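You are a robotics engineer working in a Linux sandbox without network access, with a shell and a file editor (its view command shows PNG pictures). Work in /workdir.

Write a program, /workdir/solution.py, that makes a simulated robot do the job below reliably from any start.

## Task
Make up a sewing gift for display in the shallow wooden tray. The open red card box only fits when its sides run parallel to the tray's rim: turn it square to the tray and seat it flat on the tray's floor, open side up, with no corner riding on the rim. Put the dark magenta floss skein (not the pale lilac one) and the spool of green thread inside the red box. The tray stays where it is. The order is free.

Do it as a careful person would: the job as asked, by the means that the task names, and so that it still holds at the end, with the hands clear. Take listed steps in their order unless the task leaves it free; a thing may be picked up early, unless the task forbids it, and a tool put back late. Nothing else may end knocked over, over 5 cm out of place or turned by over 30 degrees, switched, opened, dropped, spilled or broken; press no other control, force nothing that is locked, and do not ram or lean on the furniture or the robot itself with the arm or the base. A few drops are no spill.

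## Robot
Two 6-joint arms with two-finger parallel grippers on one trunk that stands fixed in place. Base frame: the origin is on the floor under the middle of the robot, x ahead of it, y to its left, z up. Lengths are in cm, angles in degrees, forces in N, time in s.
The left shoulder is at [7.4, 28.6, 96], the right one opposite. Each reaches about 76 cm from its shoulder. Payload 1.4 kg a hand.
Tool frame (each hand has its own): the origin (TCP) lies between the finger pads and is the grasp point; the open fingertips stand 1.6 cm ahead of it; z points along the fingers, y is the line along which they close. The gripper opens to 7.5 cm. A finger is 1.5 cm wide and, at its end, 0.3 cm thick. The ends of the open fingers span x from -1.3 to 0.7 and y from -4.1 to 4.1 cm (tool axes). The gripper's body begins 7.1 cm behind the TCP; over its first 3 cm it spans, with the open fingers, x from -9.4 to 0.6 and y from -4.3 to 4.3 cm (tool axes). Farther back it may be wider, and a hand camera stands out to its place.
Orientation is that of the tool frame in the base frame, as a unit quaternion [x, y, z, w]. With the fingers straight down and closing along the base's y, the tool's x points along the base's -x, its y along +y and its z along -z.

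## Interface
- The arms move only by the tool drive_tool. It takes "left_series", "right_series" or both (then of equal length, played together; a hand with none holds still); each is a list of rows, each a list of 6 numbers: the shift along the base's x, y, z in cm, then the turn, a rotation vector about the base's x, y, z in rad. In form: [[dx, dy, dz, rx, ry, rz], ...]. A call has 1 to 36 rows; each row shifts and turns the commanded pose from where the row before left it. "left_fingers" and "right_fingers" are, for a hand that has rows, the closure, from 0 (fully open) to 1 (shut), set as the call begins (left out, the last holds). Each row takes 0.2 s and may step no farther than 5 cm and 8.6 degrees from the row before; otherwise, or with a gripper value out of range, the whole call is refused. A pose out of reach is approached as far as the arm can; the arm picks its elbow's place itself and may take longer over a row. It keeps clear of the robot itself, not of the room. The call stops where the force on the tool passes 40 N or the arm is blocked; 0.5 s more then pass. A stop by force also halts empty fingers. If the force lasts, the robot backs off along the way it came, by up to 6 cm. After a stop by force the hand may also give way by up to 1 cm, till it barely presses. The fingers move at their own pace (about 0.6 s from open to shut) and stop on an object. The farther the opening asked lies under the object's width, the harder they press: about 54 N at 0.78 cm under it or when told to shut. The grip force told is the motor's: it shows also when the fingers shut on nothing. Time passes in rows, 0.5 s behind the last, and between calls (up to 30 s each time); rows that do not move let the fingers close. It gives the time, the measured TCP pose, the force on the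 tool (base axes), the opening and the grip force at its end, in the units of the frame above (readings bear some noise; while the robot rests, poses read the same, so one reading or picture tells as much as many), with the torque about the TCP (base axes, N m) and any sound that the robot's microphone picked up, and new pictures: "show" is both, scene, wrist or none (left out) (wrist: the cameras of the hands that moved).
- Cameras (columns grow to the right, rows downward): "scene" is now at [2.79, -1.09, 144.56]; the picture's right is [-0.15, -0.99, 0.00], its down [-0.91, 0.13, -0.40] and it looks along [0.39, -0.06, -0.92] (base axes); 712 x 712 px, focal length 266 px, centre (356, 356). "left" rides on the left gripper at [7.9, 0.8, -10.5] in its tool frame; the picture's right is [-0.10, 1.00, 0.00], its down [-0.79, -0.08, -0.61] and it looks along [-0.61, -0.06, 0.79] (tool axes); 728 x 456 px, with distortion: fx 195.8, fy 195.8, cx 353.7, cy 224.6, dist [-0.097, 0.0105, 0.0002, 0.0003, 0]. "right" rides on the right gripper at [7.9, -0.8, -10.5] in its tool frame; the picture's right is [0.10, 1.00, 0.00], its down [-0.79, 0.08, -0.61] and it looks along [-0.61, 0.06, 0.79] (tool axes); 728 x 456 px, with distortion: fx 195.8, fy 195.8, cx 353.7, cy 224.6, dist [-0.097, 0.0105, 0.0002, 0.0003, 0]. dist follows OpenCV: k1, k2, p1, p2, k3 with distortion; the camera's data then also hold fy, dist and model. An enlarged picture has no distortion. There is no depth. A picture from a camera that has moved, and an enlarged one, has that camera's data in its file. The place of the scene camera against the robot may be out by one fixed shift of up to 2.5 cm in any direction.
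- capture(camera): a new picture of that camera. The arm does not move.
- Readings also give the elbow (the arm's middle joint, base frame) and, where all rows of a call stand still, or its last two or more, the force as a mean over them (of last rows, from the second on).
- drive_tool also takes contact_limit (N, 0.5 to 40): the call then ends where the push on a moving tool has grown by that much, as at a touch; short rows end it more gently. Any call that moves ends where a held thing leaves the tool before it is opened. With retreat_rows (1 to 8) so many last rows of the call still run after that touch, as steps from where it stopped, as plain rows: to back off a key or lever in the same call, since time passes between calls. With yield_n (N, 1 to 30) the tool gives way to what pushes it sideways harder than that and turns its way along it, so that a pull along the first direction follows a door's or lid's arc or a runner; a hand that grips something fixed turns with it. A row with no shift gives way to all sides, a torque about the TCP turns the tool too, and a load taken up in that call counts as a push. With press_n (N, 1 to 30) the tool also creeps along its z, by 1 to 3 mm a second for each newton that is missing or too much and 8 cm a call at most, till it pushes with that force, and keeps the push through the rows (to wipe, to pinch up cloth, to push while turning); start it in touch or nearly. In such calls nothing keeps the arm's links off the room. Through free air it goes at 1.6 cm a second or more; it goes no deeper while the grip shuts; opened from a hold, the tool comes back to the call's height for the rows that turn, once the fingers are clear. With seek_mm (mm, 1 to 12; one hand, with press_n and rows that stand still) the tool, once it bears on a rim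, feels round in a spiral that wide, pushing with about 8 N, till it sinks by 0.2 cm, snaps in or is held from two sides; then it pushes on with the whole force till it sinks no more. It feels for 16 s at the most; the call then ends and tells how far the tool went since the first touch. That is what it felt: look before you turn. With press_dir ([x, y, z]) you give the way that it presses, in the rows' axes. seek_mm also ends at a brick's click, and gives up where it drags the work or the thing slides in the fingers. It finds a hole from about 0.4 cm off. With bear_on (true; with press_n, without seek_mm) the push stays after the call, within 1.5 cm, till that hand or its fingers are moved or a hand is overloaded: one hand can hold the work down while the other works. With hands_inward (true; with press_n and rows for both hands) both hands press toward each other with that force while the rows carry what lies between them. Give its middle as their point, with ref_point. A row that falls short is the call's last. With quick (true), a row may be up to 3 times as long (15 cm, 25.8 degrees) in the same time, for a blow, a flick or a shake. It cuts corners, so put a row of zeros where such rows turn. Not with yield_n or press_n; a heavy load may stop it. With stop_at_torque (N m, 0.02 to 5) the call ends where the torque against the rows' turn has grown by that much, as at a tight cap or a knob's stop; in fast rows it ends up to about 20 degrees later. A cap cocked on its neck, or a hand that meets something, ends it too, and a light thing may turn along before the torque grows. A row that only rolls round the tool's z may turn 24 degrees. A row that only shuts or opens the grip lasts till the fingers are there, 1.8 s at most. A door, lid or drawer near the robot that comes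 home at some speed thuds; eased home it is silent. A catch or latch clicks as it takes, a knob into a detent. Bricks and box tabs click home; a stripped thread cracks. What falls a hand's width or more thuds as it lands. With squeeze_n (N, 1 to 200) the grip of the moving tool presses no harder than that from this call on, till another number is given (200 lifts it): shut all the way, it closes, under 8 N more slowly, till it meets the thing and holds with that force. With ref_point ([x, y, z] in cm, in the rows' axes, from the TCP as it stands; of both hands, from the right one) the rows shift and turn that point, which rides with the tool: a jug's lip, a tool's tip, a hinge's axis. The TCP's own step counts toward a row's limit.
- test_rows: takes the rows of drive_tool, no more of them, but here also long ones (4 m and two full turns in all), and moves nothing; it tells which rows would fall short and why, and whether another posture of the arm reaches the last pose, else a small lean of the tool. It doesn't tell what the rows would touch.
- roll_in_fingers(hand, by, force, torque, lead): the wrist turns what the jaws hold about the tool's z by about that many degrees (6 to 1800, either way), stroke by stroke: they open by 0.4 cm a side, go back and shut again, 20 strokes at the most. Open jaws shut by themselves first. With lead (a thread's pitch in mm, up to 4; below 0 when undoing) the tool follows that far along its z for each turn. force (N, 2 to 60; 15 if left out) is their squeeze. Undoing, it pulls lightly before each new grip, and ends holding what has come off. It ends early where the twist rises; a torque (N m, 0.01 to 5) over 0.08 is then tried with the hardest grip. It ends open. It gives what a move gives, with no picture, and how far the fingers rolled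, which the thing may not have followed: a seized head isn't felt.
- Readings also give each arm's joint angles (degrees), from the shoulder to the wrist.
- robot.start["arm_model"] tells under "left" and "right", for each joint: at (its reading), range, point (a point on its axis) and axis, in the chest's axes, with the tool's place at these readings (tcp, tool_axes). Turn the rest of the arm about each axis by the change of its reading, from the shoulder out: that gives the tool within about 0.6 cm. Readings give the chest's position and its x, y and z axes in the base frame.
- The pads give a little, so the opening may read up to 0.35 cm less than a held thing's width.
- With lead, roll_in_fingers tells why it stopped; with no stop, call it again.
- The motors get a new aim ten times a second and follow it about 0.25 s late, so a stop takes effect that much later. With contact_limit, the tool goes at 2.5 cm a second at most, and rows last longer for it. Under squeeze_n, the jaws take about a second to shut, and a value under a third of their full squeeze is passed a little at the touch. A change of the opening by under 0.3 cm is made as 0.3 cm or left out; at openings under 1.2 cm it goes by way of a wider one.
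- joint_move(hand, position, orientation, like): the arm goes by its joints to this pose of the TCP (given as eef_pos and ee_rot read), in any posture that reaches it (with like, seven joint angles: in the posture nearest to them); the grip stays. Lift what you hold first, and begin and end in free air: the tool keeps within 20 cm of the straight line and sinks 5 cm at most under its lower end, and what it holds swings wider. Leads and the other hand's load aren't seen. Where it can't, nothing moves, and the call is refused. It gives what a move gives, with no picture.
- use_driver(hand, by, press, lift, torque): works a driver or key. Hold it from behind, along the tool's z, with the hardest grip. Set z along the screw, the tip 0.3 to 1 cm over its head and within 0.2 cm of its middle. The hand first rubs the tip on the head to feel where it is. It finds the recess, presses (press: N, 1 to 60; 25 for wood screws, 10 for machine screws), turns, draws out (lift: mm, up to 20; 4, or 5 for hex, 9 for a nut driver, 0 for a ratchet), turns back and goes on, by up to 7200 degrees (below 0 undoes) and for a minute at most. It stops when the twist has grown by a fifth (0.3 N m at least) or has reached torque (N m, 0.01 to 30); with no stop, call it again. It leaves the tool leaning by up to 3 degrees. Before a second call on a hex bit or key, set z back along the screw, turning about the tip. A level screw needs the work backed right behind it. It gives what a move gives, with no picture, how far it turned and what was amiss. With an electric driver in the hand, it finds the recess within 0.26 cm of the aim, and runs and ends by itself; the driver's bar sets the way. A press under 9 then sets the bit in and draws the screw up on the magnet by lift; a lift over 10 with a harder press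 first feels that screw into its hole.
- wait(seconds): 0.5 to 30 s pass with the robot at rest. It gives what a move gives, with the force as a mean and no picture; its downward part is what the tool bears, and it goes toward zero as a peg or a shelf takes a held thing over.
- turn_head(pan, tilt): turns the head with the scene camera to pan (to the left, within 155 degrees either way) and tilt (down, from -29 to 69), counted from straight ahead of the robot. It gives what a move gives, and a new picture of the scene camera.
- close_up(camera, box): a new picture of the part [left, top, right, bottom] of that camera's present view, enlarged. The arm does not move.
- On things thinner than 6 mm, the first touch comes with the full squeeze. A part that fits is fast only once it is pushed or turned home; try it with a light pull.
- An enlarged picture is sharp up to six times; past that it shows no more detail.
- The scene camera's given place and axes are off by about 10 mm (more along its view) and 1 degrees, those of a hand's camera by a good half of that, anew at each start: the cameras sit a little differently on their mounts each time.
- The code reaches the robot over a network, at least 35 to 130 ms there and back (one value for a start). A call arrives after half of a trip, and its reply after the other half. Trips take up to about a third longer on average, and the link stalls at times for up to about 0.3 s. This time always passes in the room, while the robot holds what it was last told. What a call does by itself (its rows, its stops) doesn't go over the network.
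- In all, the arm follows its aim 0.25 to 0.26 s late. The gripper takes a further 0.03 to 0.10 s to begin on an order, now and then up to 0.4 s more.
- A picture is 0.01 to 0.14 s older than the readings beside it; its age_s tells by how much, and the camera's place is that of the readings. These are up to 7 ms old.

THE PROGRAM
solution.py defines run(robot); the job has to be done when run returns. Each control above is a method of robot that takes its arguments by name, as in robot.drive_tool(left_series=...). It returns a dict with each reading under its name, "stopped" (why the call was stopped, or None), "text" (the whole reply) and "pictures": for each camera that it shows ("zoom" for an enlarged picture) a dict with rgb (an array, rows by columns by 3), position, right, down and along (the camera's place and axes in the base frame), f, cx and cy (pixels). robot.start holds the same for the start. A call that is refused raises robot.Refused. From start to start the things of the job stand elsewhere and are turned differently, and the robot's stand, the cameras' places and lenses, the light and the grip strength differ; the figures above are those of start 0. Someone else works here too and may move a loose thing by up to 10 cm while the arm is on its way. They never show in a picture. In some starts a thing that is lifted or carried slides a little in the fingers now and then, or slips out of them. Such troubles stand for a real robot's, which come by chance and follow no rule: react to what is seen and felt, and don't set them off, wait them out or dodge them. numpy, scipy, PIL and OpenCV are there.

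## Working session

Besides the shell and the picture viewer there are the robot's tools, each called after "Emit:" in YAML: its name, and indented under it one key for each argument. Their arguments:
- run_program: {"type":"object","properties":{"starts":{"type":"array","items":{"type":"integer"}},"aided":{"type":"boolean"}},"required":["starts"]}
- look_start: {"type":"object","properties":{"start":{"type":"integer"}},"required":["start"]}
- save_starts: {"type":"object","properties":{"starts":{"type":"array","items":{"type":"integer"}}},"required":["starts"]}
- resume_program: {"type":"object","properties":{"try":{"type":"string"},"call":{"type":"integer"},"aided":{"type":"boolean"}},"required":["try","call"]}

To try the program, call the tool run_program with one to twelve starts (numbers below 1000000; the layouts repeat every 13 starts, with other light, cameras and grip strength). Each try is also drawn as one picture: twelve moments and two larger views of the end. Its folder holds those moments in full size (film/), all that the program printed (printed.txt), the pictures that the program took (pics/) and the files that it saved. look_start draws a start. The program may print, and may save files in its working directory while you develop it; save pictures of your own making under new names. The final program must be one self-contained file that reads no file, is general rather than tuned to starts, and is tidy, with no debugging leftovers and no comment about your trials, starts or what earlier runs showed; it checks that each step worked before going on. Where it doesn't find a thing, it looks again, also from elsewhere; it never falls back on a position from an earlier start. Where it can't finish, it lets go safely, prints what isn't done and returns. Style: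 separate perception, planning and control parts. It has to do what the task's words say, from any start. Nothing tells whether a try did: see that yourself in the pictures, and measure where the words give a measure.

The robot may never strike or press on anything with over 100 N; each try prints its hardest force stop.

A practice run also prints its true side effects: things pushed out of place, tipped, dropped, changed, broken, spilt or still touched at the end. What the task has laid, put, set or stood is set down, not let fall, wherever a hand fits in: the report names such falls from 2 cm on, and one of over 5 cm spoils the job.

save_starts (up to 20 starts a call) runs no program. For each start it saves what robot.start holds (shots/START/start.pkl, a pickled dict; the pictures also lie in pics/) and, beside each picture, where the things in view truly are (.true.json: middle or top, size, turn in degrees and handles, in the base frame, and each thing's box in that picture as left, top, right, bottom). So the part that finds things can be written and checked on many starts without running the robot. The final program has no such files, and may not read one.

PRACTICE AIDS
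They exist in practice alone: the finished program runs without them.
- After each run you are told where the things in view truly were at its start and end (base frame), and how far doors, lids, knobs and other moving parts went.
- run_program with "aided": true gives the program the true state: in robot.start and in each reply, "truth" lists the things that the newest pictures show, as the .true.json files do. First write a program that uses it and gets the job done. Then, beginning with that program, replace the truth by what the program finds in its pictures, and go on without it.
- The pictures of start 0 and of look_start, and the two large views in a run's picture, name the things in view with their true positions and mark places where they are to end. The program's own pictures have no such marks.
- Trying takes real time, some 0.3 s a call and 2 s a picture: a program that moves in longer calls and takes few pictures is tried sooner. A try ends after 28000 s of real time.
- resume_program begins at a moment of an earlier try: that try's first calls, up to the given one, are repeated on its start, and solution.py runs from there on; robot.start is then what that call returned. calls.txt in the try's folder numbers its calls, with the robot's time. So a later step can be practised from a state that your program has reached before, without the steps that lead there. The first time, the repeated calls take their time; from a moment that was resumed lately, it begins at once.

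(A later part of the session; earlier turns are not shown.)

```bash
cd /workdir; cat dev/p6_control.py
```

```text
# ----------------------------------------------------------------------------
# Control: a hand
# ----------------------------------------------------------------------------

class Hand:
    """An arm with its gripper and camera.

    Its readings are off, so its pose in the world is taken to be offset @ reading @ mounting,
    and these two are learnt anew whenever its camera sights a thing of known pose.
    """

    def __init__(self, robot, side):
        self.robot, self.side = robot, side
        self.outward = 1 if side == "left" else -1
        self.arm = Arm(robot.start["arm_model"][side], np.array(robot.start["chest position"]))
        self.errors = np.eye(4), np.eye(4)
        self.camera_error = np.eye(4)
        self.held = None   # the pose of the held thing in the tool frame
        self.taken = None  # the reading at which it was taken
        self.note(robot.start)

    def note(self, reply):
        self.reading = shift(*reply[f"{self.side}_eef_pos"])
        self.reading[:3, :3] = Rotation.from_quat(reply[f"{self.side}_ee_rot"]).as_matrix()
        self.opening = reply[f"{self.side}_gripper_width"]
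        self.borne = reply[f"{self.side}_contact_force"][2]

    @property
    def pose(self):
        return self.errors[0] @ self.reading @ self.errors[1]

    def as_read(self, poses):
        return inverse(self.errors[0]) @ poses @ inverse(self.errors[1])

    def room(self, poses):
        return self.arm.room(self.as_read(poses))

    def view(self, picture):
        view = View(picture)
        view.pose = self.pose @ self.camera_error @ inverse(self.reading) @ view.pose
        return view

    def look(self):
        return self.view(self.robot.capture(camera=self.side)["pictures"][self.side])

    def learn(self, view, camera):
        """Take it that the view's camera truly has this pose."""
        tool, mounting = camera @ inverse(view.pose) @ self.pose, np.eye(4)
        mounting[:3, :3] = self.reading[:3, :3].T @ tool[:3, :3]
        self.errors = shift(*(tool - self.reading)[:3, 3]), mounting
        view.pose = camera

    def find_camera(self):
        """Measure where the camera sits by the fingertips, seen against the bare bench."""
        middle = View(self.robot.start["pictures"][self.side]).pixels(carry(self.reading, FINGER_CORNER))
        box = [float(edge) for edge in (*(middle - [80, 50]), *(middle + [80, 50]))]
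        for x, y in ((38, 44), (38, 52), (42, 34), (42, 20)):
            self.go(tool_pose((x, self.outward * y, 92)), opening=FULL_OPENING)
            view = View(self.robot.close_up(camera=self.side, box=box)["pictures"]["zoom"])
            told = inverse(self.reading) @ view.pose
            found = camera_from_fingers(view, told, self.opening)
            if found is not None:
                self.camera_error = found @ inverse(told)
                return

    def drive(self, rows, opening=None, **options):
        if opening is not None:
            options[f"{self.side}_fingers"] = 1 - opening / FULL_OPENING
        for first in range(0, len(rows), 36):
            reply = self.robot.drive_tool(**{f"{self.side}_series": rows[first:first + 36]}, **options)
            self.note(reply)
            if reply["stopped"]:
                raise Trouble(f"the {self.side} hand was stopped: {reply['stopped']}")

    def go(self, reading, pace=3.0, **options):
        self.drive(self.arm.rows(self.reading, reading, pace) + [STILL], **options)

    def move(self, pose, pace=3.0, **options):
        self.go(self.as_read(pose), pace, **options)

    def place(self, pose, within=0.2, tries=3):
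        """Move gently, and then make up for what the soft joints fall short."""
        for _ in range(tries):
            miss = step_of(inverse(self.pose) @ pose)
            if np.linalg.norm(miss[:3]) < within and np.linalg.norm(miss[3:]) < 4 * within:
                break
            self.move(pose, 0.6, contact_limit=GUARD)
        if np.linalg.norm((self.pose - pose)[:3, 3]) > 1.5:
            raise Trouble(f"the {self.side} hand does not get where it should")

    def touch_down(self, pose, beyond=0.8):
        """Sink on to a pose in short steps till something bears the hand, at most `beyond` below it."""
        if self.pose[2, 3] > pose[2, 3] + 1.2:
            self.move(raised(pose, 0.7), 0.5, contact_limit=GUARD)
        stalls = 0
        while self.pose[2, 3] > pose[2, 3] - beyond + 0.2:
            before = self.pose[2, 3]
            self.move(raised(pose, before - 0.5 - pose[2, 3]), 0.25, contact_limit=GUARD)
            stalls = stalls + 1 if self.pose[2, 3] > before - 0.2 else 0
            if stalls and (self.borne > 3.0 or stalls > 3):
                return

    def set_fingers(self, opening, **options):
        self.drive([STILL] * 6, opening, **options)

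    def park(self, spread=0.0):
        """Stand aside, out of the head camera's way, with the hand camera on the bench."""
        self.go(tool_pose((30 - spread / 2, self.outward * (43 + spread), 98), -40 * self.outward, 35),
                opening=FULL_OPENING)


# ----------------------------------------------------------------------------
# Control: keeping the hand and the things in sight
# ----------------------------------------------------------------------------

def check_unmoved(name, seen, known):
    change = step_of(inverse(known) @ seen)
    if np.linalg.norm(change[:3]) > 2.2 or (name != "spool" and abs(change[5]) > 7):
        raise Trouble(f"the {name} is no longer where it was")


def take_bearings(hand, scene):
    """Learn the errors of a parked hand from the box, and then from the box and the tray together."""
    view, box, tray = hand.look(), scene.poses["box"], scene.poses["tray"]
    box_mark, tray_mark = (visible_box(box, tray), box), (visible_tray(tray, box), tray)
    for marks, doubt, search in (([box_mark], (2.5, 4), 45), ([box_mark, tray_mark], (1, 1.5), None)):
        fit = sight(view, marks, hand.pose[:3, 3], doubt, search)
        if not fit.good(25, 0.5):
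            raise Trouble(f"the {hand.side} hand's camera does not show the box and the tray")
        hand.learn(view, fit.pose)


def sight_box(hand, scene):
    """Learn the hand's errors from a look at the box, which must be where it was."""
    view, box = hand.look(), scene.poses["box"]
    fit = fit_box(view, box, [2, 2, 0.7, 1.5, 1.5, 5], 30, scene.poses["tray"])
    if not fit.good(25, 0.55):
        raise Trouble("the box does not show where it was")
    check_unmoved("box", fit.pose, box)
    hand.learn(view, box @ inverse(fit.pose) @ view.pose)
    return view


def sight_tray(hand, scene):
    view, tray = hand.look(), scene.poses["tray"]
    fit = fit_tray(view, tray, [0.6, 0.6, 0.5, 1, 1, 1], None, scene.poses["box"])
    if not fit.good(35, 0.55):
        raise Trouble("the tray does not show where it was")
    hand.learn(view, tray @ inverse(fit.pose) @ view.pose)


def see_loose(name, view, guess):
    """The pose of the skein or the spool that rests near a guess."""
    if name == "skein":
        seen = track_skein(view, guess)
    else:
        doubt = [0.2, 1, 1, 10, 2, 0.1] if is_lying(guess) else [1, 1, 0.3, 1, 1, 0.1]
        fit = fit_outline(view, spool_outline, guess, doubt, 16)
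        seen = fit.pose if fit.good(12, 0.35) else None
    if seen is None:
        raise Trouble(f"the {name} does not show where it was")
    check_unmoved(name, seen, guess)
    return seen


def see_held(name, hand, view, tray=None):
    """Measure anew how the thing sits in the fingers."""
    guess = hand.pose @ hand.held
    if name == "box":
        fit = fit_box(view, guess, [0.7, 1, 1, 8, 4, 3], 25, tray)
        seen = fit.pose if fit.good(25, 0.55) else None
    elif name == "skein":
        seen = track_skein(view, guess)
    else:
        fit = fit_outline(view, spool_outline, guess, [0.5, 0.5, 0.5, 4, 4, 0.1], 12)
        seen = fit.pose if fit.good(10, 0.3) else None
    if seen is None or hand.opening < LEAST_WIDTH[name]:
        raise Trouble(f"the {name} is not in the hand as it should be")
    hand.held = inverse(hand.pose) @ seen


# ----------------------------------------------------------------------------
# Control: the steps
# ----------------------------------------------------------------------------

def take(name, plan, scene):
    """Come down on a thing, looking at it at every stage, and shut the fingers on it."""
    hand, pose = plan.hand, scene.poses[name]
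    hand.move(raised(pose @ plan.grip, HOVER + 2), opening=OPENINGS[name][0])
    for height in (4.0, 2.0 if name == "skein" else 0.0, None):
        if name == "box":
            sight_box(hand, scene)
        else:
            pose = scene.poses[name] = see_loose(name, hand.look(), pose)
        if height is not None:
            hand.place(raised(pose @ plan.grip, height))
    if name == "skein":
        hand.touch_down(pose @ plan.grip)
    else:
        hand.place(pose @ plan.grip)
    hand.set_fingers(0.0, squeeze_n=SQUEEZE[name])
    hand.held, hand.taken = inverse(hand.pose) @ pose, hand.reading
    if hand.opening < LEAST_WIDTH[name]:
        raise Trouble(f"the fingers missed the {name}")


def bring(name, plan, scene, goal, errors=None):
    """Lift the held thing, see that it came along, and carry it level to above its goal."""
    hand = plan.hand
    start = hand.pose @ hand.held
    height = carrying_height(name, scene, start, goal)
    hand.place(raised(start, height - start[2, 3]) @ inverse(hand.held), 0.4)
    see_held(name, hand, hand.look())
    hand.errors = errors or hand.errors
    hand.move(raised(goal, height - goal[2, 3]) @ inverse(hand.held), 1.5)


def let_go(name, hand):
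    hand.held = None
    hand.set_fingers(OPENINGS[name][1], squeeze_n=200)


def still_holds(name, hand):
    """Whether the thing is still between the fingers; the box's wall is too thin to be felt there."""
    if name != "box":
        return hand.opening >= LEAST_WIDTH[name]
    fit = fit_box(hand.look(), hand.pose @ hand.held, [2, 3, 3, 25, 10, 10], 60)
    x, y, z = np.abs(carry(inverse(fit.pose) @ hand.pose, FINGER_END))
    return not fit.good(25, 0.55) or (abs(x - BOX[0] / 2) < 0.7 and y < BOX[1] / 2 and z < BOX[2])


def put_back(name, hand, scene):
    """Set what the hand still holds down where it was taken."""
    origin = hand.errors[0] @ hand.taken @ hand.errors[1]
    if np.linalg.norm((hand.pose - origin)[:2, 3]) > 2:
        height = max(hand.pose[2, 3], scene.bench + SPOOL_HEIGHT + 2 + (origin[2, 3] - scene.bench))
        hand.move(raised(hand.pose, height - hand.pose[2, 3]), 0.7)
        hand.move(raised(origin, height - origin[2, 3]), 1.5)
    hand.touch_down(origin)


def withdraw(name, hand, scene):
    """Leave the hand empty and parked, whatever state a step has left it in."""
    if hand.held is not None:
        with suppress(Trouble):
            if still_holds(name, hand):
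                put_back(name, hand, scene)
        with suppress(Trouble):
            let_go(name, hand)
    if hand.pose[2, 3] < scene.bench + 10:
        with suppress(Trouble):
            hand.move(raised(hand.pose, scene.bench + 12 - hand.pose[2, 3]), 0.8)
    hand.park()


def seat_box(plan, scene):
    """Put one long edge of the box into the tray, slide it up to the rim and lower the other edge."""
    hand = plan.hand
    seat = inverse(scene.poses["tray"]) @ plan.goal @ shift(x=-0.3 * np.sign(plan.grip[0, 3]))
    low = np.sign((inverse(plan.goal) @ plan.stages[0])[1, 2])
    hand.move(raised(plan.goal @ plan.grip, HOVER + 2))
    sight_tray(hand, scene)
    hand.move(raised(plan.goal @ plan.grip, HOVER - 1))
    sight_tray(hand, scene)
    at_tray = hand.errors
    hand.move(raised(hand.pose, 4))
    take("box", plan, scene)
    bring("box", plan, scene, plan.goal @ shift(y=-low), at_tray)

    def measure():
        view = hand.look()
        see_held("box", hand, view, scene.poses["tray"])
        box = hand.pose @ hand.held
        fit = fit_tray(view, scene.poses["tray"], [0.25, 0.25, 0.05, 0.15, 0.15, 0.7], None, box)
        if fit.good(15, 0.5):
            scene.poses["tray"] = fit.pose
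        scene.poses["box"] = box
        print("   in seat", step_of(inverse(scene.poses["tray"] @ seat) @ box), "tray", fit.matched, round(fit.share, 2), step_of(fit.pose)[[0, 1, 2, 5]], "held", step_of(hand.held @ plan.grip))

    def target(*slant):
        return scene.poses["tray"] @ seat @ entering(low, *slant) @ inverse(hand.held)

    for push in (0.05, 0.25, 0.45):
        for slant in ((TIPPING, 1.0, 2.8), (TIPPING, 0.8, 0.7), (TIPPING, 0.0, 0.7), (6, -push, 0.6), (3, -push, 0.5)):
            measure()
            print("  aim", slant, step_of(entering(low, *slant)))
            hand.place(target(*slant), 0.12)
        measure()
        hand.touch_down(target(0, 0.1, 0))
        measure()
        if scene.seated(1.0):
            return let_go("box", hand)
        hand.place(raised(hand.pose, 2.5), 0.4)
    raise Trouble("the box does not go down into the tray")


def put_in_box(name, plan, scene):
    hand = plan.hand
    take(name, plan, scene)
    bring(name, plan, scene, plan.goal)
    for height in (BOX[2] + 0.7, 1.8):
        see_held(name, hand, sight_box(hand, scene))
        print("   held", step_of(hand.held @ plan.grip), "off", step_of(inverse(plan.goal) @ hand.pose @ hand.held))
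        hand.place(raised(plan.goal, height) @ inverse(hand.held))
    hand.touch_down(plan.goal @ inverse(hand.held))
    print("   down", step_of(inverse(plan.goal) @ hand.pose @ hand.held))
    let_go(name, hand)


def survey_by(robot, camera, view_of, last_tray):
    """Survey the bench through a camera; `view_of` turns its pictures into views."""
    plain = view_of(robot.capture(camera=camera)["pictures"][camera])

    def zoom(point, reach):
        half = reach * plain.focal[0] / np.linalg.norm(point - plain.pose[:3, 3])
        if half > plain.size.min() / 2:
            return copy(plain)
        middle = np.clip(plain.pixels(point), half, plain.size - half)
        box = [float(edge) for edge in (*(middle - half), *(middle + half))]
        return view_of(robot.close_up(camera=camera, box=box)["pictures"]["zoom"])

    return survey(plain, zoom, last_tray)


def surveys(robot, hands, last_tray):
    """Surveys from one place after another: by the head, with the arms farther aside, and by each hand."""
    yield survey_by(robot, "scene", View, last_tray)
    for hand in hands:
        hand.park(12)
    robot.turn_head(pan=12, tilt=HEAD_TILT + 8)
    scene = survey_by(robot, "scene", View, last_tray)
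    robot.turn_head(pan=0, tilt=HEAD_TILT)
    for hand in hands:
        hand.park()
    yield scene
    for hand in hands:
        hand.go(tool_pose((44, 14 * hand.outward, 102), 0, 20))
        scene = survey_by(robot, hand.side, hand.view, last_tray)
        hand.park()
        yield scene


def look_round(robot, hands, last_tray):
    """The first survey that shows all the things, or else the one that shows the most."""
    best = None
    for scene in surveys(robot, hands, last_tray):
        if scene and (best is None or len(scene.poses) > len(best.poses)):
            best = scene
        if best and len(best.poses) == len(SURFACES):
            break
    return best


def move_thing(name, scene, hands):
    """One go at taking a thing to its place; the hand ends empty and parked."""
    hand = plan_move(name, scene, hands).hand
    try:
        take_bearings(hand, scene)
        print(hand.side, "errors", hand.errors[0][:3, 3], step_of(hand.errors[1])[3:])
        plan = plan_move(name, scene, [hand])
        print("plan", name, plan.cost, step_of(plan.grip))
        if name == "box":
            seat_box(plan, scene)
        else:
            put_in_box(name, plan, scene)
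    finally:
        withdraw(name, hand, scene)


def run(robot):
    hands = [Hand(robot, side) for side in ("left", "right")]
    for hand in hands:
        hand.find_camera()
        print(hand.side, "camera", hand.camera_error[:3, 3])
        hand.park()
    robot.turn_head(pan=0, tilt=HEAD_TILT)
    goes, tray = Counter(), None
    while True:
        scene = look_round(robot, hands, tray)
        if scene is None:
            print("Not done: the red box or the wooden tray was not found.")
            return
        print("scene", round(scene.bench, 2), {k: step_of(v) for k, v in scene.poses.items()}, scene.unfinished())
        tray, unfinished = scene.poses["tray"], scene.unfinished()
        name = next((name for name in unfinished if name in scene.poses and goes[name] < GOES), None)
        if name is None:
            break
        goes[name] += 1
        try:
            move_thing(name, scene, hands)
        except Trouble as trouble:
            print(f"TROUBLE with the {name}: {trouble}.")
    for name in unfinished:
        print(f"Not done: {TASKS[name]}" + ("." if name in scene.poses else "; it was not found."))
    if not unfinished:
        print("Done: the box is seated in the tray, with the skein and the spool in it.")
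```

```bash
cd /workdir; cat dev/p4_arm.py dev/p5_plan.py dev/harness.py dev/show.py dev/summ.py dev/viz.py dev/build.sh dev/data.py
```

```text
# ----------------------------------------------------------------------------
# Planning: the arm
# ----------------------------------------------------------------------------

def tool_pose(point, facing=0.0, tilt=0.0, roll=0.0):
    """The tool pointing down, its camera looking along `facing`, its fingers tilted that way."""
    return shift(*point) @ turn(z=facing) @ turn(x=roll) @ turn(y=180 - tilt)


class Arm:
    """Kinematics of an arm: a swivel, three hinges in one plane, a wrist yaw and a roll."""

    def __init__(self, model, chest):
        used = [i for i, axis in enumerate(model["axis"]) if np.any(axis)]
        self.points = np.array(model["point"])[used] + chest
        self.axes = unit(np.array(model["axis"])[used])
        self.limits = np.array(model["range"])[used] - np.array(model["at"])[used, None]
        self.home = shift(*(np.array(model["tcp"]) + chest))
        self.home[:3, :3] = Rotation.from_matrix(np.transpose(model["tool_axes"])).as_matrix()
        points, axes = self.points, self.axes
        along = np.linalg.lstsq(np.column_stack([axes[4], -axes[5]]), points[5] - points[4], rcond=None)[0]
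        wrist = points[4] + along[0] * axes[4]
        self.wrist = carry(inverse(self.home), wrist)
        self.shoulder = np.linalg.norm((points[1] - points[0])[:2])
        self.links = np.linalg.norm([points[2] - points[1], points[3] - points[2], wrist - points[3]], axis=1)
        side = axes[1] * np.sign(np.cross(wrist - points[0], axes[1])[2])
        self.signs = np.sign([axes[0, 2], axes[1] @ side, axes[2] @ side, axes[3] @ side,
                              axes[4] @ np.cross(self.home[:3, 2], side), axes[5] @ self.home[:3, 2]])
        self.at_home = self._solve(self.home)[0]

    def _solve(self, poses):
        """The six angles of tool poses, and how much more the elbow could stretch."""
        upper, fore, last = self.links
        wrist = poses[..., :3, :3] @ self.wrist + poses[..., :3, 3]
        x, y = wrist[..., 0] - self.points[0, 0], wrist[..., 1] - self.points[0, 1]
        swivel = np.arctan2(y, x)
        side = np.stack([-np.sin(swivel), np.cos(swivel), 0 * swivel], -1)
        tool_x, tool_y, tool_z = (poses[..., :3, k] for k in range(3))
        dip = np.arctan2(-tool_z[..., 2], tool_z[..., 0] * np.cos(swivel) + tool_z[..., 1] * np.sin(swivel))
        out = np.hypot(x, y) - self.shoulder - last * np.cos(dip)
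        up = wrist[..., 2] - self.points[1, 2] + last * np.sin(dip)
        span = np.hypot(out, up)
        elbow = np.arccos(np.clip((span ** 2 - upper ** 2 - fore ** 2) / (2 * upper * fore), -1, 1))
        lift = -np.arctan2(up, out) - np.arctan2(fore * np.sin(elbow), upper + fore * np.cos(elbow))
        yaw = np.arcsin(np.clip(np.sum(tool_z * side, -1), -1, 1))
        roll = np.arctan2(np.sum(tool_x * side, -1), np.sum(tool_y * side, -1))
        return np.degrees(np.stack([swivel, lift, elbow, dip - lift - elbow, yaw, roll], -1)), upper + fore - span

    def room(self, poses):
        """How far tool poses are within reach and clear of the trunk, in cm; four degrees of a joint count as one."""
        angles, stretch = self._solve(poses)
        joints = self.signs * (angles - self.at_home)
        spare = np.minimum(joints - self.limits[:, 0], self.limits[:, 1] - joints).min(-1)
        ahead = poses[..., 0, :3] @ HAND_CAMERA + poses[..., 0, 3] - TRUNK_FRONT
        return np.minimum(np.minimum(stretch, spare / 4), ahead)

    def facing(self, pose):
        """The way that the tool faces, counted so that the wrist can turn from any one to any other."""
        swivel = np.degrees(np.arctan2(*(pose[:2, 3] - self.points[0, :2])[::-1]))
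        return swivel + wrap(heading(pose @ turn(z=90)) - 90 - swivel)

    def rows(self, start, end, pace):
        """Rows for drive_tool that ease from one pose to another, at about `pace` cm a row."""
        first, last = self.facing(start), self.facing(end)
        slant = turn(z=-first) @ start
        change = step_of(turn(z=-last) @ end @ inverse(slant))[3:]
        way = end[:3, 3] - start[:3, 3]
        angle = abs(last - first) + np.linalg.norm(change)
        count = max(2, int(np.ceil(max(np.linalg.norm(way) / pace, angle / min(5, 3 * pace)))))
        parts = np.linspace(0, 1, count + 1)
        parts = parts ** 2 * (3 - 2 * parts)
        turns = [turn(z=first + part * (last - first)) @ turn(*(part * change)) for part in parts]
        return [[*(way * share), *np.radians(step_of(after @ inverse(before))[3:])]
                for share, before, after in zip(np.diff(parts), turns, turns[1:])]


# ----------------------------------------------------------------------------
# Planning: grips and goals
# ----------------------------------------------------------------------------

@dataclass
class Plan:
    """Which hand takes a thing, the tool's pose in the thing's frame, and the thing's poses at its goal."""
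    hand: "Hand"
    grip: np.ndarray
    stages: np.ndarray
    cost: float

    @property
    def goal(self):
        return self.stages[-1]


def surface(scene, names):
    """Points on those of the named things that were found."""
    return np.vstack([carry(scene.poses[name], SURFACES[name]) for name in names if name in scene.poses]
                     + [np.zeros((1, 3))])


def hand_spheres(opening):
    """Spheres that cover the fingers, the gripper's body and the camera: centres and radii."""
    along, across = np.array([-0.39, 0, -0.92]), np.array([0.92, 0, -0.39])
    fingers = [FINGER_END + back * along + edge * (0.45 + 0.18 * back) * across + [0, side * (opening / 2 + 0.2), 0]
               for back, edge, side in product((0.3, 1.4, 2.6, 4.0, 5.5), (-1, 1), (-1, 1))]
    body = [(x, y, -9.3) for x, y in product((-1.6, -7.2), (-2.1, 2.1))] + [HAND_CAMERA]
    return np.array(fingers + body), np.array([0.3] * len(fingers) + [3.0] * len(body))


def shortfall(value, least, ample):
    """A cost that is nil from `ample` up, rises to four at `least` and is infinite below."""
    return np.where(value < least, np.inf, 4 * (np.maximum(ample - value, 0) / (ample - least)) ** 2)


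def strain(hand, tools, opening, obstacles, bench):
    """How ill tool poses suit a hand, by its reach and by its distance from the obstacles."""
    room = np.minimum(hand.room(tools), hand.room(raised(tools, HOVER)))
    cost = 2 * shortfall(room, 0.6, 3.5)
    centres, radii = hand_spheres(opening)
    within = np.isfinite(cost)
    points = centres @ np.swapaxes(tools[within][:, :3, :3], 1, 2) + tools[within][:, None, :3, 3]
    gap = (cKDTree(obstacles).query(points, distance_upper_bound=5)[0] - radii).min(1, initial=9)
    height = (points[..., 2] - radii)[:, radii > 1].min(1, initial=bench + 9) - bench
    cost[within] += 2 * shortfall(gap, 0.1, 1.3) + shortfall(height, 1.2, 3.5)
    return cost


def grip_at(end, facing, tilt, roll=0.0):
    """The tool's pose that has the fingers' ends at this point."""
    return tool_pose(end, facing, tilt, roll) @ shift(*-FINGER_END)


def resting(name, pose):
    """The level frame under a thing, with x along it if it lies."""
    if name == "spool" and is_lying(pose):
        middle = carry(pose, [0, 0, SPOOL_HEIGHT / 2])
        return shift(*middle[:2], middle[2] - SPOOL_RADIUS) @ turn(z=heading(pose @ turn(y=-90)))
    return pose


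def list_grips(name, pose):
    """The ways to take a thing, as tool poses in its frame, and how little each is liked."""
    tilts = np.arange(5, 36, 5)
    if name == "box":
        options = [(grip_at((end * (BOX[0] - BOX_WALL) / 2, along, BOX[2] - BOX_BITE), facing, tilt),
                    (along / 4) ** 2 + ((tilt - 20) / 12) ** 2)
                   for end, facing, along, tilt in product((-1, 1), (-90, 90), range(-4, 5, 2), tilts)]
    elif name == "skein":
        options = [(grip_at((along, 0, 0), facing, tilt, roll), (along / 2) ** 2 + ((tilt - 20) / 12) ** 2 + (roll / 12) ** 2)
                   for facing, along, tilt, roll in product((0, 180), (-3, -1.5, 0, 1.5, 3), tilts, range(-30, 31, 10))]
    elif is_lying(pose):
        options = [(grip_at((0, 0, 0.4), facing, tilt, roll), ((tilt - 20) / 12) ** 2 + (roll / 12) ** 2)
                   for facing, tilt, roll in product((0, 180), tilts, range(-20, 21, 10))]
    else:
        options = [(grip_at((0, 0, SPOOL_BITE), facing, tilt), ((tilt - 20) / 12) ** 2)
                   for facing, tilt in product(range(0, 360, 15), tilts)]
    grips, costs = map(np.array, zip(*options))
    return inverse(pose) @ resting(name, pose) @ grips, costs


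def entering(low, angle, gap, rise):
    """The box's pose against its seat while it goes in, tipped about its long bottom edge on side `low`.

    That edge is `rise` above the tray's floor, and the wall over it stands `gap` off the rim.
    """
    leaning = max(TRAY[2] - TRAY_FLOOR - rise, 0) * np.tan(np.radians(angle))
    edge = TRAY[1] / 2 - TRAY_WALL - gap - leaning
    return shift(0, low * edge, rise) @ turn(x=-low * angle) @ shift(y=-low * BOX[1] / 2)


def diagonals(box):
    """The four ways in which the skein fits on the box's floor."""
    return [box @ shift(z=BOX_WALL) @ turn(z=angle) for angle in (DIAGONAL, -DIAGONAL, 180 + DIAGONAL, 180 - DIAGONAL)]


def free_spots(scene):
    """The roomiest spot in each quarter of the box's floor, beside the skein or the place kept for it."""
    box = scene.poses["box"]
    skein = scene.poses["skein"] if scene.in_box("skein") else diagonals(box)[0]
    taken = cKDTree(np.vstack([SURFACES["box"], carry(inverse(box) @ skein, SURFACES["skein"])])[:, :2])
    quarter = np.array(list(product(np.arange(0, BOX[0] / 2, 0.25), np.arange(0, BOX[1] / 2, 0.25))))
    spots = [quarter * signs for signs in product((-1, 1), (-1, 1))]
    free = [taken.query(points)[0] for points in spots]
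    return [box @ shift(*points[room.argmax()], BOX_WALL)
            for points, room in zip(spots, free) if room.max() > SPOOL_RADIUS + 1.2]


def list_goals(name, scene):
    """Where the task wants a thing: for each choice its poses on the way in, the last being final."""
    if name == "box":
        seats = [scene.poses["tray"] @ shift(z=TRAY_FLOOR) @ turn(z=angle) for angle in (0, 180)]
        return np.array([[seat @ entering(low, TIPPING, 1.0, 0.7), seat] for seat, low in product(seats, (-1, 1))])
    if name == "skein":
        axis = shift(z=SKEIN_HEIGHT / 2)
        return np.array([[pose @ axis @ turn(x=roll) @ inverse(axis)]
                         for pose, roll in product(diagonals(scene.poses["box"]), (0, -10, 10, -20, 20))])
    attitude = inverse(resting(name, scene.poses[name])) @ scene.poses[name]
    return np.array([[spot @ turn(z=angle) @ attitude] for spot, angle in product(free_spots(scene), range(0, 360, 15))])


def plan_move(name, scene, hands):
    """The easiest hand, grip and goal for taking a thing to its place."""
    pose, goals, plans = scene.poses[name], list_goals(name, scene), []
    if not len(goals):
        raise Trouble(f"there is no room for the {name}")
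    others = [other for other in SURFACES if other != name]
    at_pick = surface(scene, others)
    at_goal = surface(scene, [other for other in others if (name, other) != ("box", "tray")])
    loose = cKDTree(surface(scene, [other for other in others if name != "box" and other in ("skein", "spool")]))
    gaps = np.array([loose.query(carry(goal[-1], SURFACES[name]))[0].min() for goal in goals])
    swings = np.array([step_of(goal[-1] @ inverse(pose))[3:] for goal in goals])
    goal_costs = shortfall(gaps, 0.3, 1.2) + np.sum((swings / [20, 20, 120]) ** 2, 1)
    grips, liking = list_grips(name, pose)
    take, leave = OPENINGS[name]
    for hand in hands:
        picking = liking + strain(hand, pose @ grips, take, at_pick, scene.bench)
        best = np.argsort(picking)[:150]
        placing = strain(hand, goals[:, :, None] @ grips[best], leave, at_goal, scene.bench).max(1)
        costs = goal_costs[:, None] + placing + picking[best]
        goal, grip = np.unravel_index(costs.argmin(), costs.shape)
        plans.append(Plan(hand, grips[best[grip]], goals[goal], costs.min()))
    plan = min(plans, key=lambda plan: plan.cost)
    if not np.isfinite(plan.cost):
        raise Trouble(f"no hand can take the {name} to its place")
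    return plan


def carrying_height(name, scene, start, end):
    """How high a thing's foot has to be to pass over all that lies near its way."""
    way = cKDTree(np.linspace(start[:2, 3], end[:2, 3], 40))
    points = surface(scene, [other for other in SURFACES if other != name])
    near = way.query(points[:, :2])[0] < np.linalg.norm(SURFACES[name][:, :2], axis=1).max() + 3
    return max(points[near, 2].max(initial=scene.bench), start[2, 3], end[2, 3]) + 1.4




# ---- practice harness ----
import pickle as _pk, traceback as _tb, time as _time
np.set_printoptions(precision=2, suppress=True, linewidth=220)
_run = run


class _Log:
    def __init__(s, robot):
        s.r, s.Refused, s.log, s.n = robot, robot.Refused, [], 0
        s.start = robot.start
        s.keep('start', {}, robot.start)

    def keep(s, name, args, r):
        e = {k: v for k, v in r.items() if k != 'pictures'}
        e['pictures'] = {k: {**p, 'rgb': cv2.imencode('.png', p['rgb'])[1]} for k, p in (r.get('pictures') or {}).items()}
        s.log.append((name, args, e))

    def __getattr__(s, name):
        def call(**a):
            r = getattr(s.r, name)(**a)
            s.n += 1
            s.keep(name, a, r)
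            if name == 'drive_tool':
                h = 'left' if 'left_series' in a else 'right'
                t = np.sum(a[h + '_series'], 0)
                print('      #%d t%.0f %s d%s r%s -> %s F%s w%.2f %s' % (s.n, r['clock'], h[0], t[:3], np.degrees(t[3:]).round(1), np.array(r[h + '_eef_pos']), np.array(r[h + '_contact_force']), r[h + '_gripper_width'], r['stopped'] or ''))
            else:
                print('      #%d %s' % (s.n, name), ' '.join('%s%s y%s t%s' % (t['name'][:5], t['centre'], t['yaw'], t['tilt']) for t in r.get('truth', []) if 'centre' in t and t['name'][:3] in ('red', 'flo', 'mag', 'thr')))
            return r
        return call


def run(robot):
    log = _Log(robot)
    try:
        _run(log)
    except Exception:
        print(_tb.format_exc())
    print('cpu', _time.process_time())
    if type(robot).__name__ != 'Replay':
        _pk.dump(log.log, open('log.pkl', 'wb'))
import sys,pickle,cv2,numpy as np; sys.path.insert(0,'/workdir/dev')
from mont import mont
L=pickle.load(open(sys.argv[1]+'/log.pkl','rb')); ims=[]
cols=int(sys.argv[2]); w=int(sys.argv[3])
for n in sys.argv[4:]:
    n,*crop=n.split(':')
    for k,p in L[int(n)][2]['pictures'].items():
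        im=cv2.imdecode(p['rgb'],1)[:,:,::-1].copy()
        if crop: a,b,c,d=map(int,crop[0].split(',')); im=im[b:d,a:c].copy()
        im=cv2.resize(im,None,fx=w/im.shape[1],fy=w/im.shape[1],interpolation=cv2.INTER_CUBIC)
        cv2.putText(im,n,(4,16),0,0.6,(0,255,0),1); ims.append(im)
mont(ims,'/workdir/tmp/a.png',cols,w)
import sys,glob,re
for d in sorted(glob.glob('/workdir/runs/%s_*'%sys.argv[1]),key=lambda d:int(re.search(r'start(\d+)',d).group(1))):
    t=open(d+'/printed.txt').read().split('\n')
    keep=[l.strip()[:150] for l in t if re.search(sys.argv[2] if len(sys.argv)>2 else 'TROUBLE|Trouble|Error|one:|File|stopped',l)]
    print(d.split('/')[-1],' | '.join(keep))
import cv2, numpy as np
def draw(S,view,items,scale=1,crop=None):
    im=np.ascontiguousarray(view.rgb[:,:,::-1].astype(np.uint8))
    im=cv2.resize(im,None,fx=scale,fy=scale,interpolation=cv2.INTER_CUBIC)
    allp=[]
    for of,pose,col in items:
        pose=np.linalg.inv(view.pose)@pose
        o,px,sp,n=S.lay_out(view,of(np.linalg.inv(pose)[:3,3]),pose)
        allp.append(px)
        for p,s in zip(px,sp):
            a=((p-0.35*s+0.5)*scale-0.5)*16; b=((p+0.35*s+0.5)*scale-0.5)*16
            cv2.line(im,tuple(a.astype(int)),tuple(b.astype(int)),col,1,cv2.LINE_AA,4)
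    if crop is not None:
        p=np.vstack(allp); lo=np.maximum((p.min(0)-crop)*scale,0).astype(int); hi=((p.max(0)+crop)*scale).astype(int)
        im=im[lo[1]:hi[1],lo[0]:hi[0]]
    return im
#!/bin/bash
cd /workdir; cat dev/p[1-9]_*.py > dev/sol.py
if [ "$1" = final ]; then cp dev/sol.py solution.py; else cat dev/sol.py dev/harness.py > solution.py; fi
python3 -c "import ast;ast.parse(open('/workdir/solution.py').read())" && python3 -m pyflakes dev/sol.py 2>/dev/null; wc -l dev/sol.py
import pickle, cv2, numpy as np, glob
def load(run):
    L=pickle.load(open(run+'/log.pkl','rb'))
    for e in L:
        if 'pic' in e and e['pic']['rgb'].ndim<3: e['pic']['rgb']=cv2.imdecode(e['pic']['rgb'],1)
    return L
```

```bash
cd /workdir; python3 dev/summ.py 007 | cut -c1-330 | head -150
```

```text
007_start1 TROUBLE with the box: the tray does not show where it was. | #109 t152 l d[-0.13  0.01 -0.91] r[-2.1 -4.7 -0.2] -> [46.97 18.85 79.13] F[-0.3  0.9  2. ] w1.63 stopped in row 5 (left hand): the force on the tool  | TROUBLE with the box: the left hand was stopped: stopped in row 5 (left hand): the force on the tool pass
007_start2 TROUBLE with the box: the tray does not show where it was. | TROUBLE with the box: the tray does not show where it was. | TROUBLE with the box: the tray does not show where it was. | TROUBLE with the box: the tray does not show where it was. | TROUBLE with the box: the tray does not show where it was. | TROUBLE with t
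007_start3 Done: the box is seated in the tray, with the skein and the spool in it.
007_start4 TROUBLE with the spool: the spool does not show where it was. | TROUBLE with the spool: the spool does not show where it was. | TROUBLE with the spool: the spool does not show where it was. | TROUBLE with the spool: the spool does not show where it was. | TROUBLE with the spool: the spool does not show where it was. |
007_start5 TROUBLE with the skein: the left hand's camera does not show the box and the tray. | TROUBLE with the skein: the left hand's camera does not show the box and the tray. | TROUBLE with the skein: the left hand's camera does not show the box and the tray. | TROUBLE with the skein: the left hand's camera does not show the
007_start6 TROUBLE with the spool: the spool does not show where it was. | Not done: the magenta skein is not in the box; it was not found.
007_start7 Done: the box is seated in the tray, with the skein and the spool in it.
007_start9 TROUBLE with the box: the box does not show where it was. | TROUBLE with the skein: the skein is no longer where it was. | TROUBLE with the skein: the skein is no longer where it was. | TROUBLE with the skein: the skein is no longer where it was. | Not done: the red box or the wooden tray was not found.
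```

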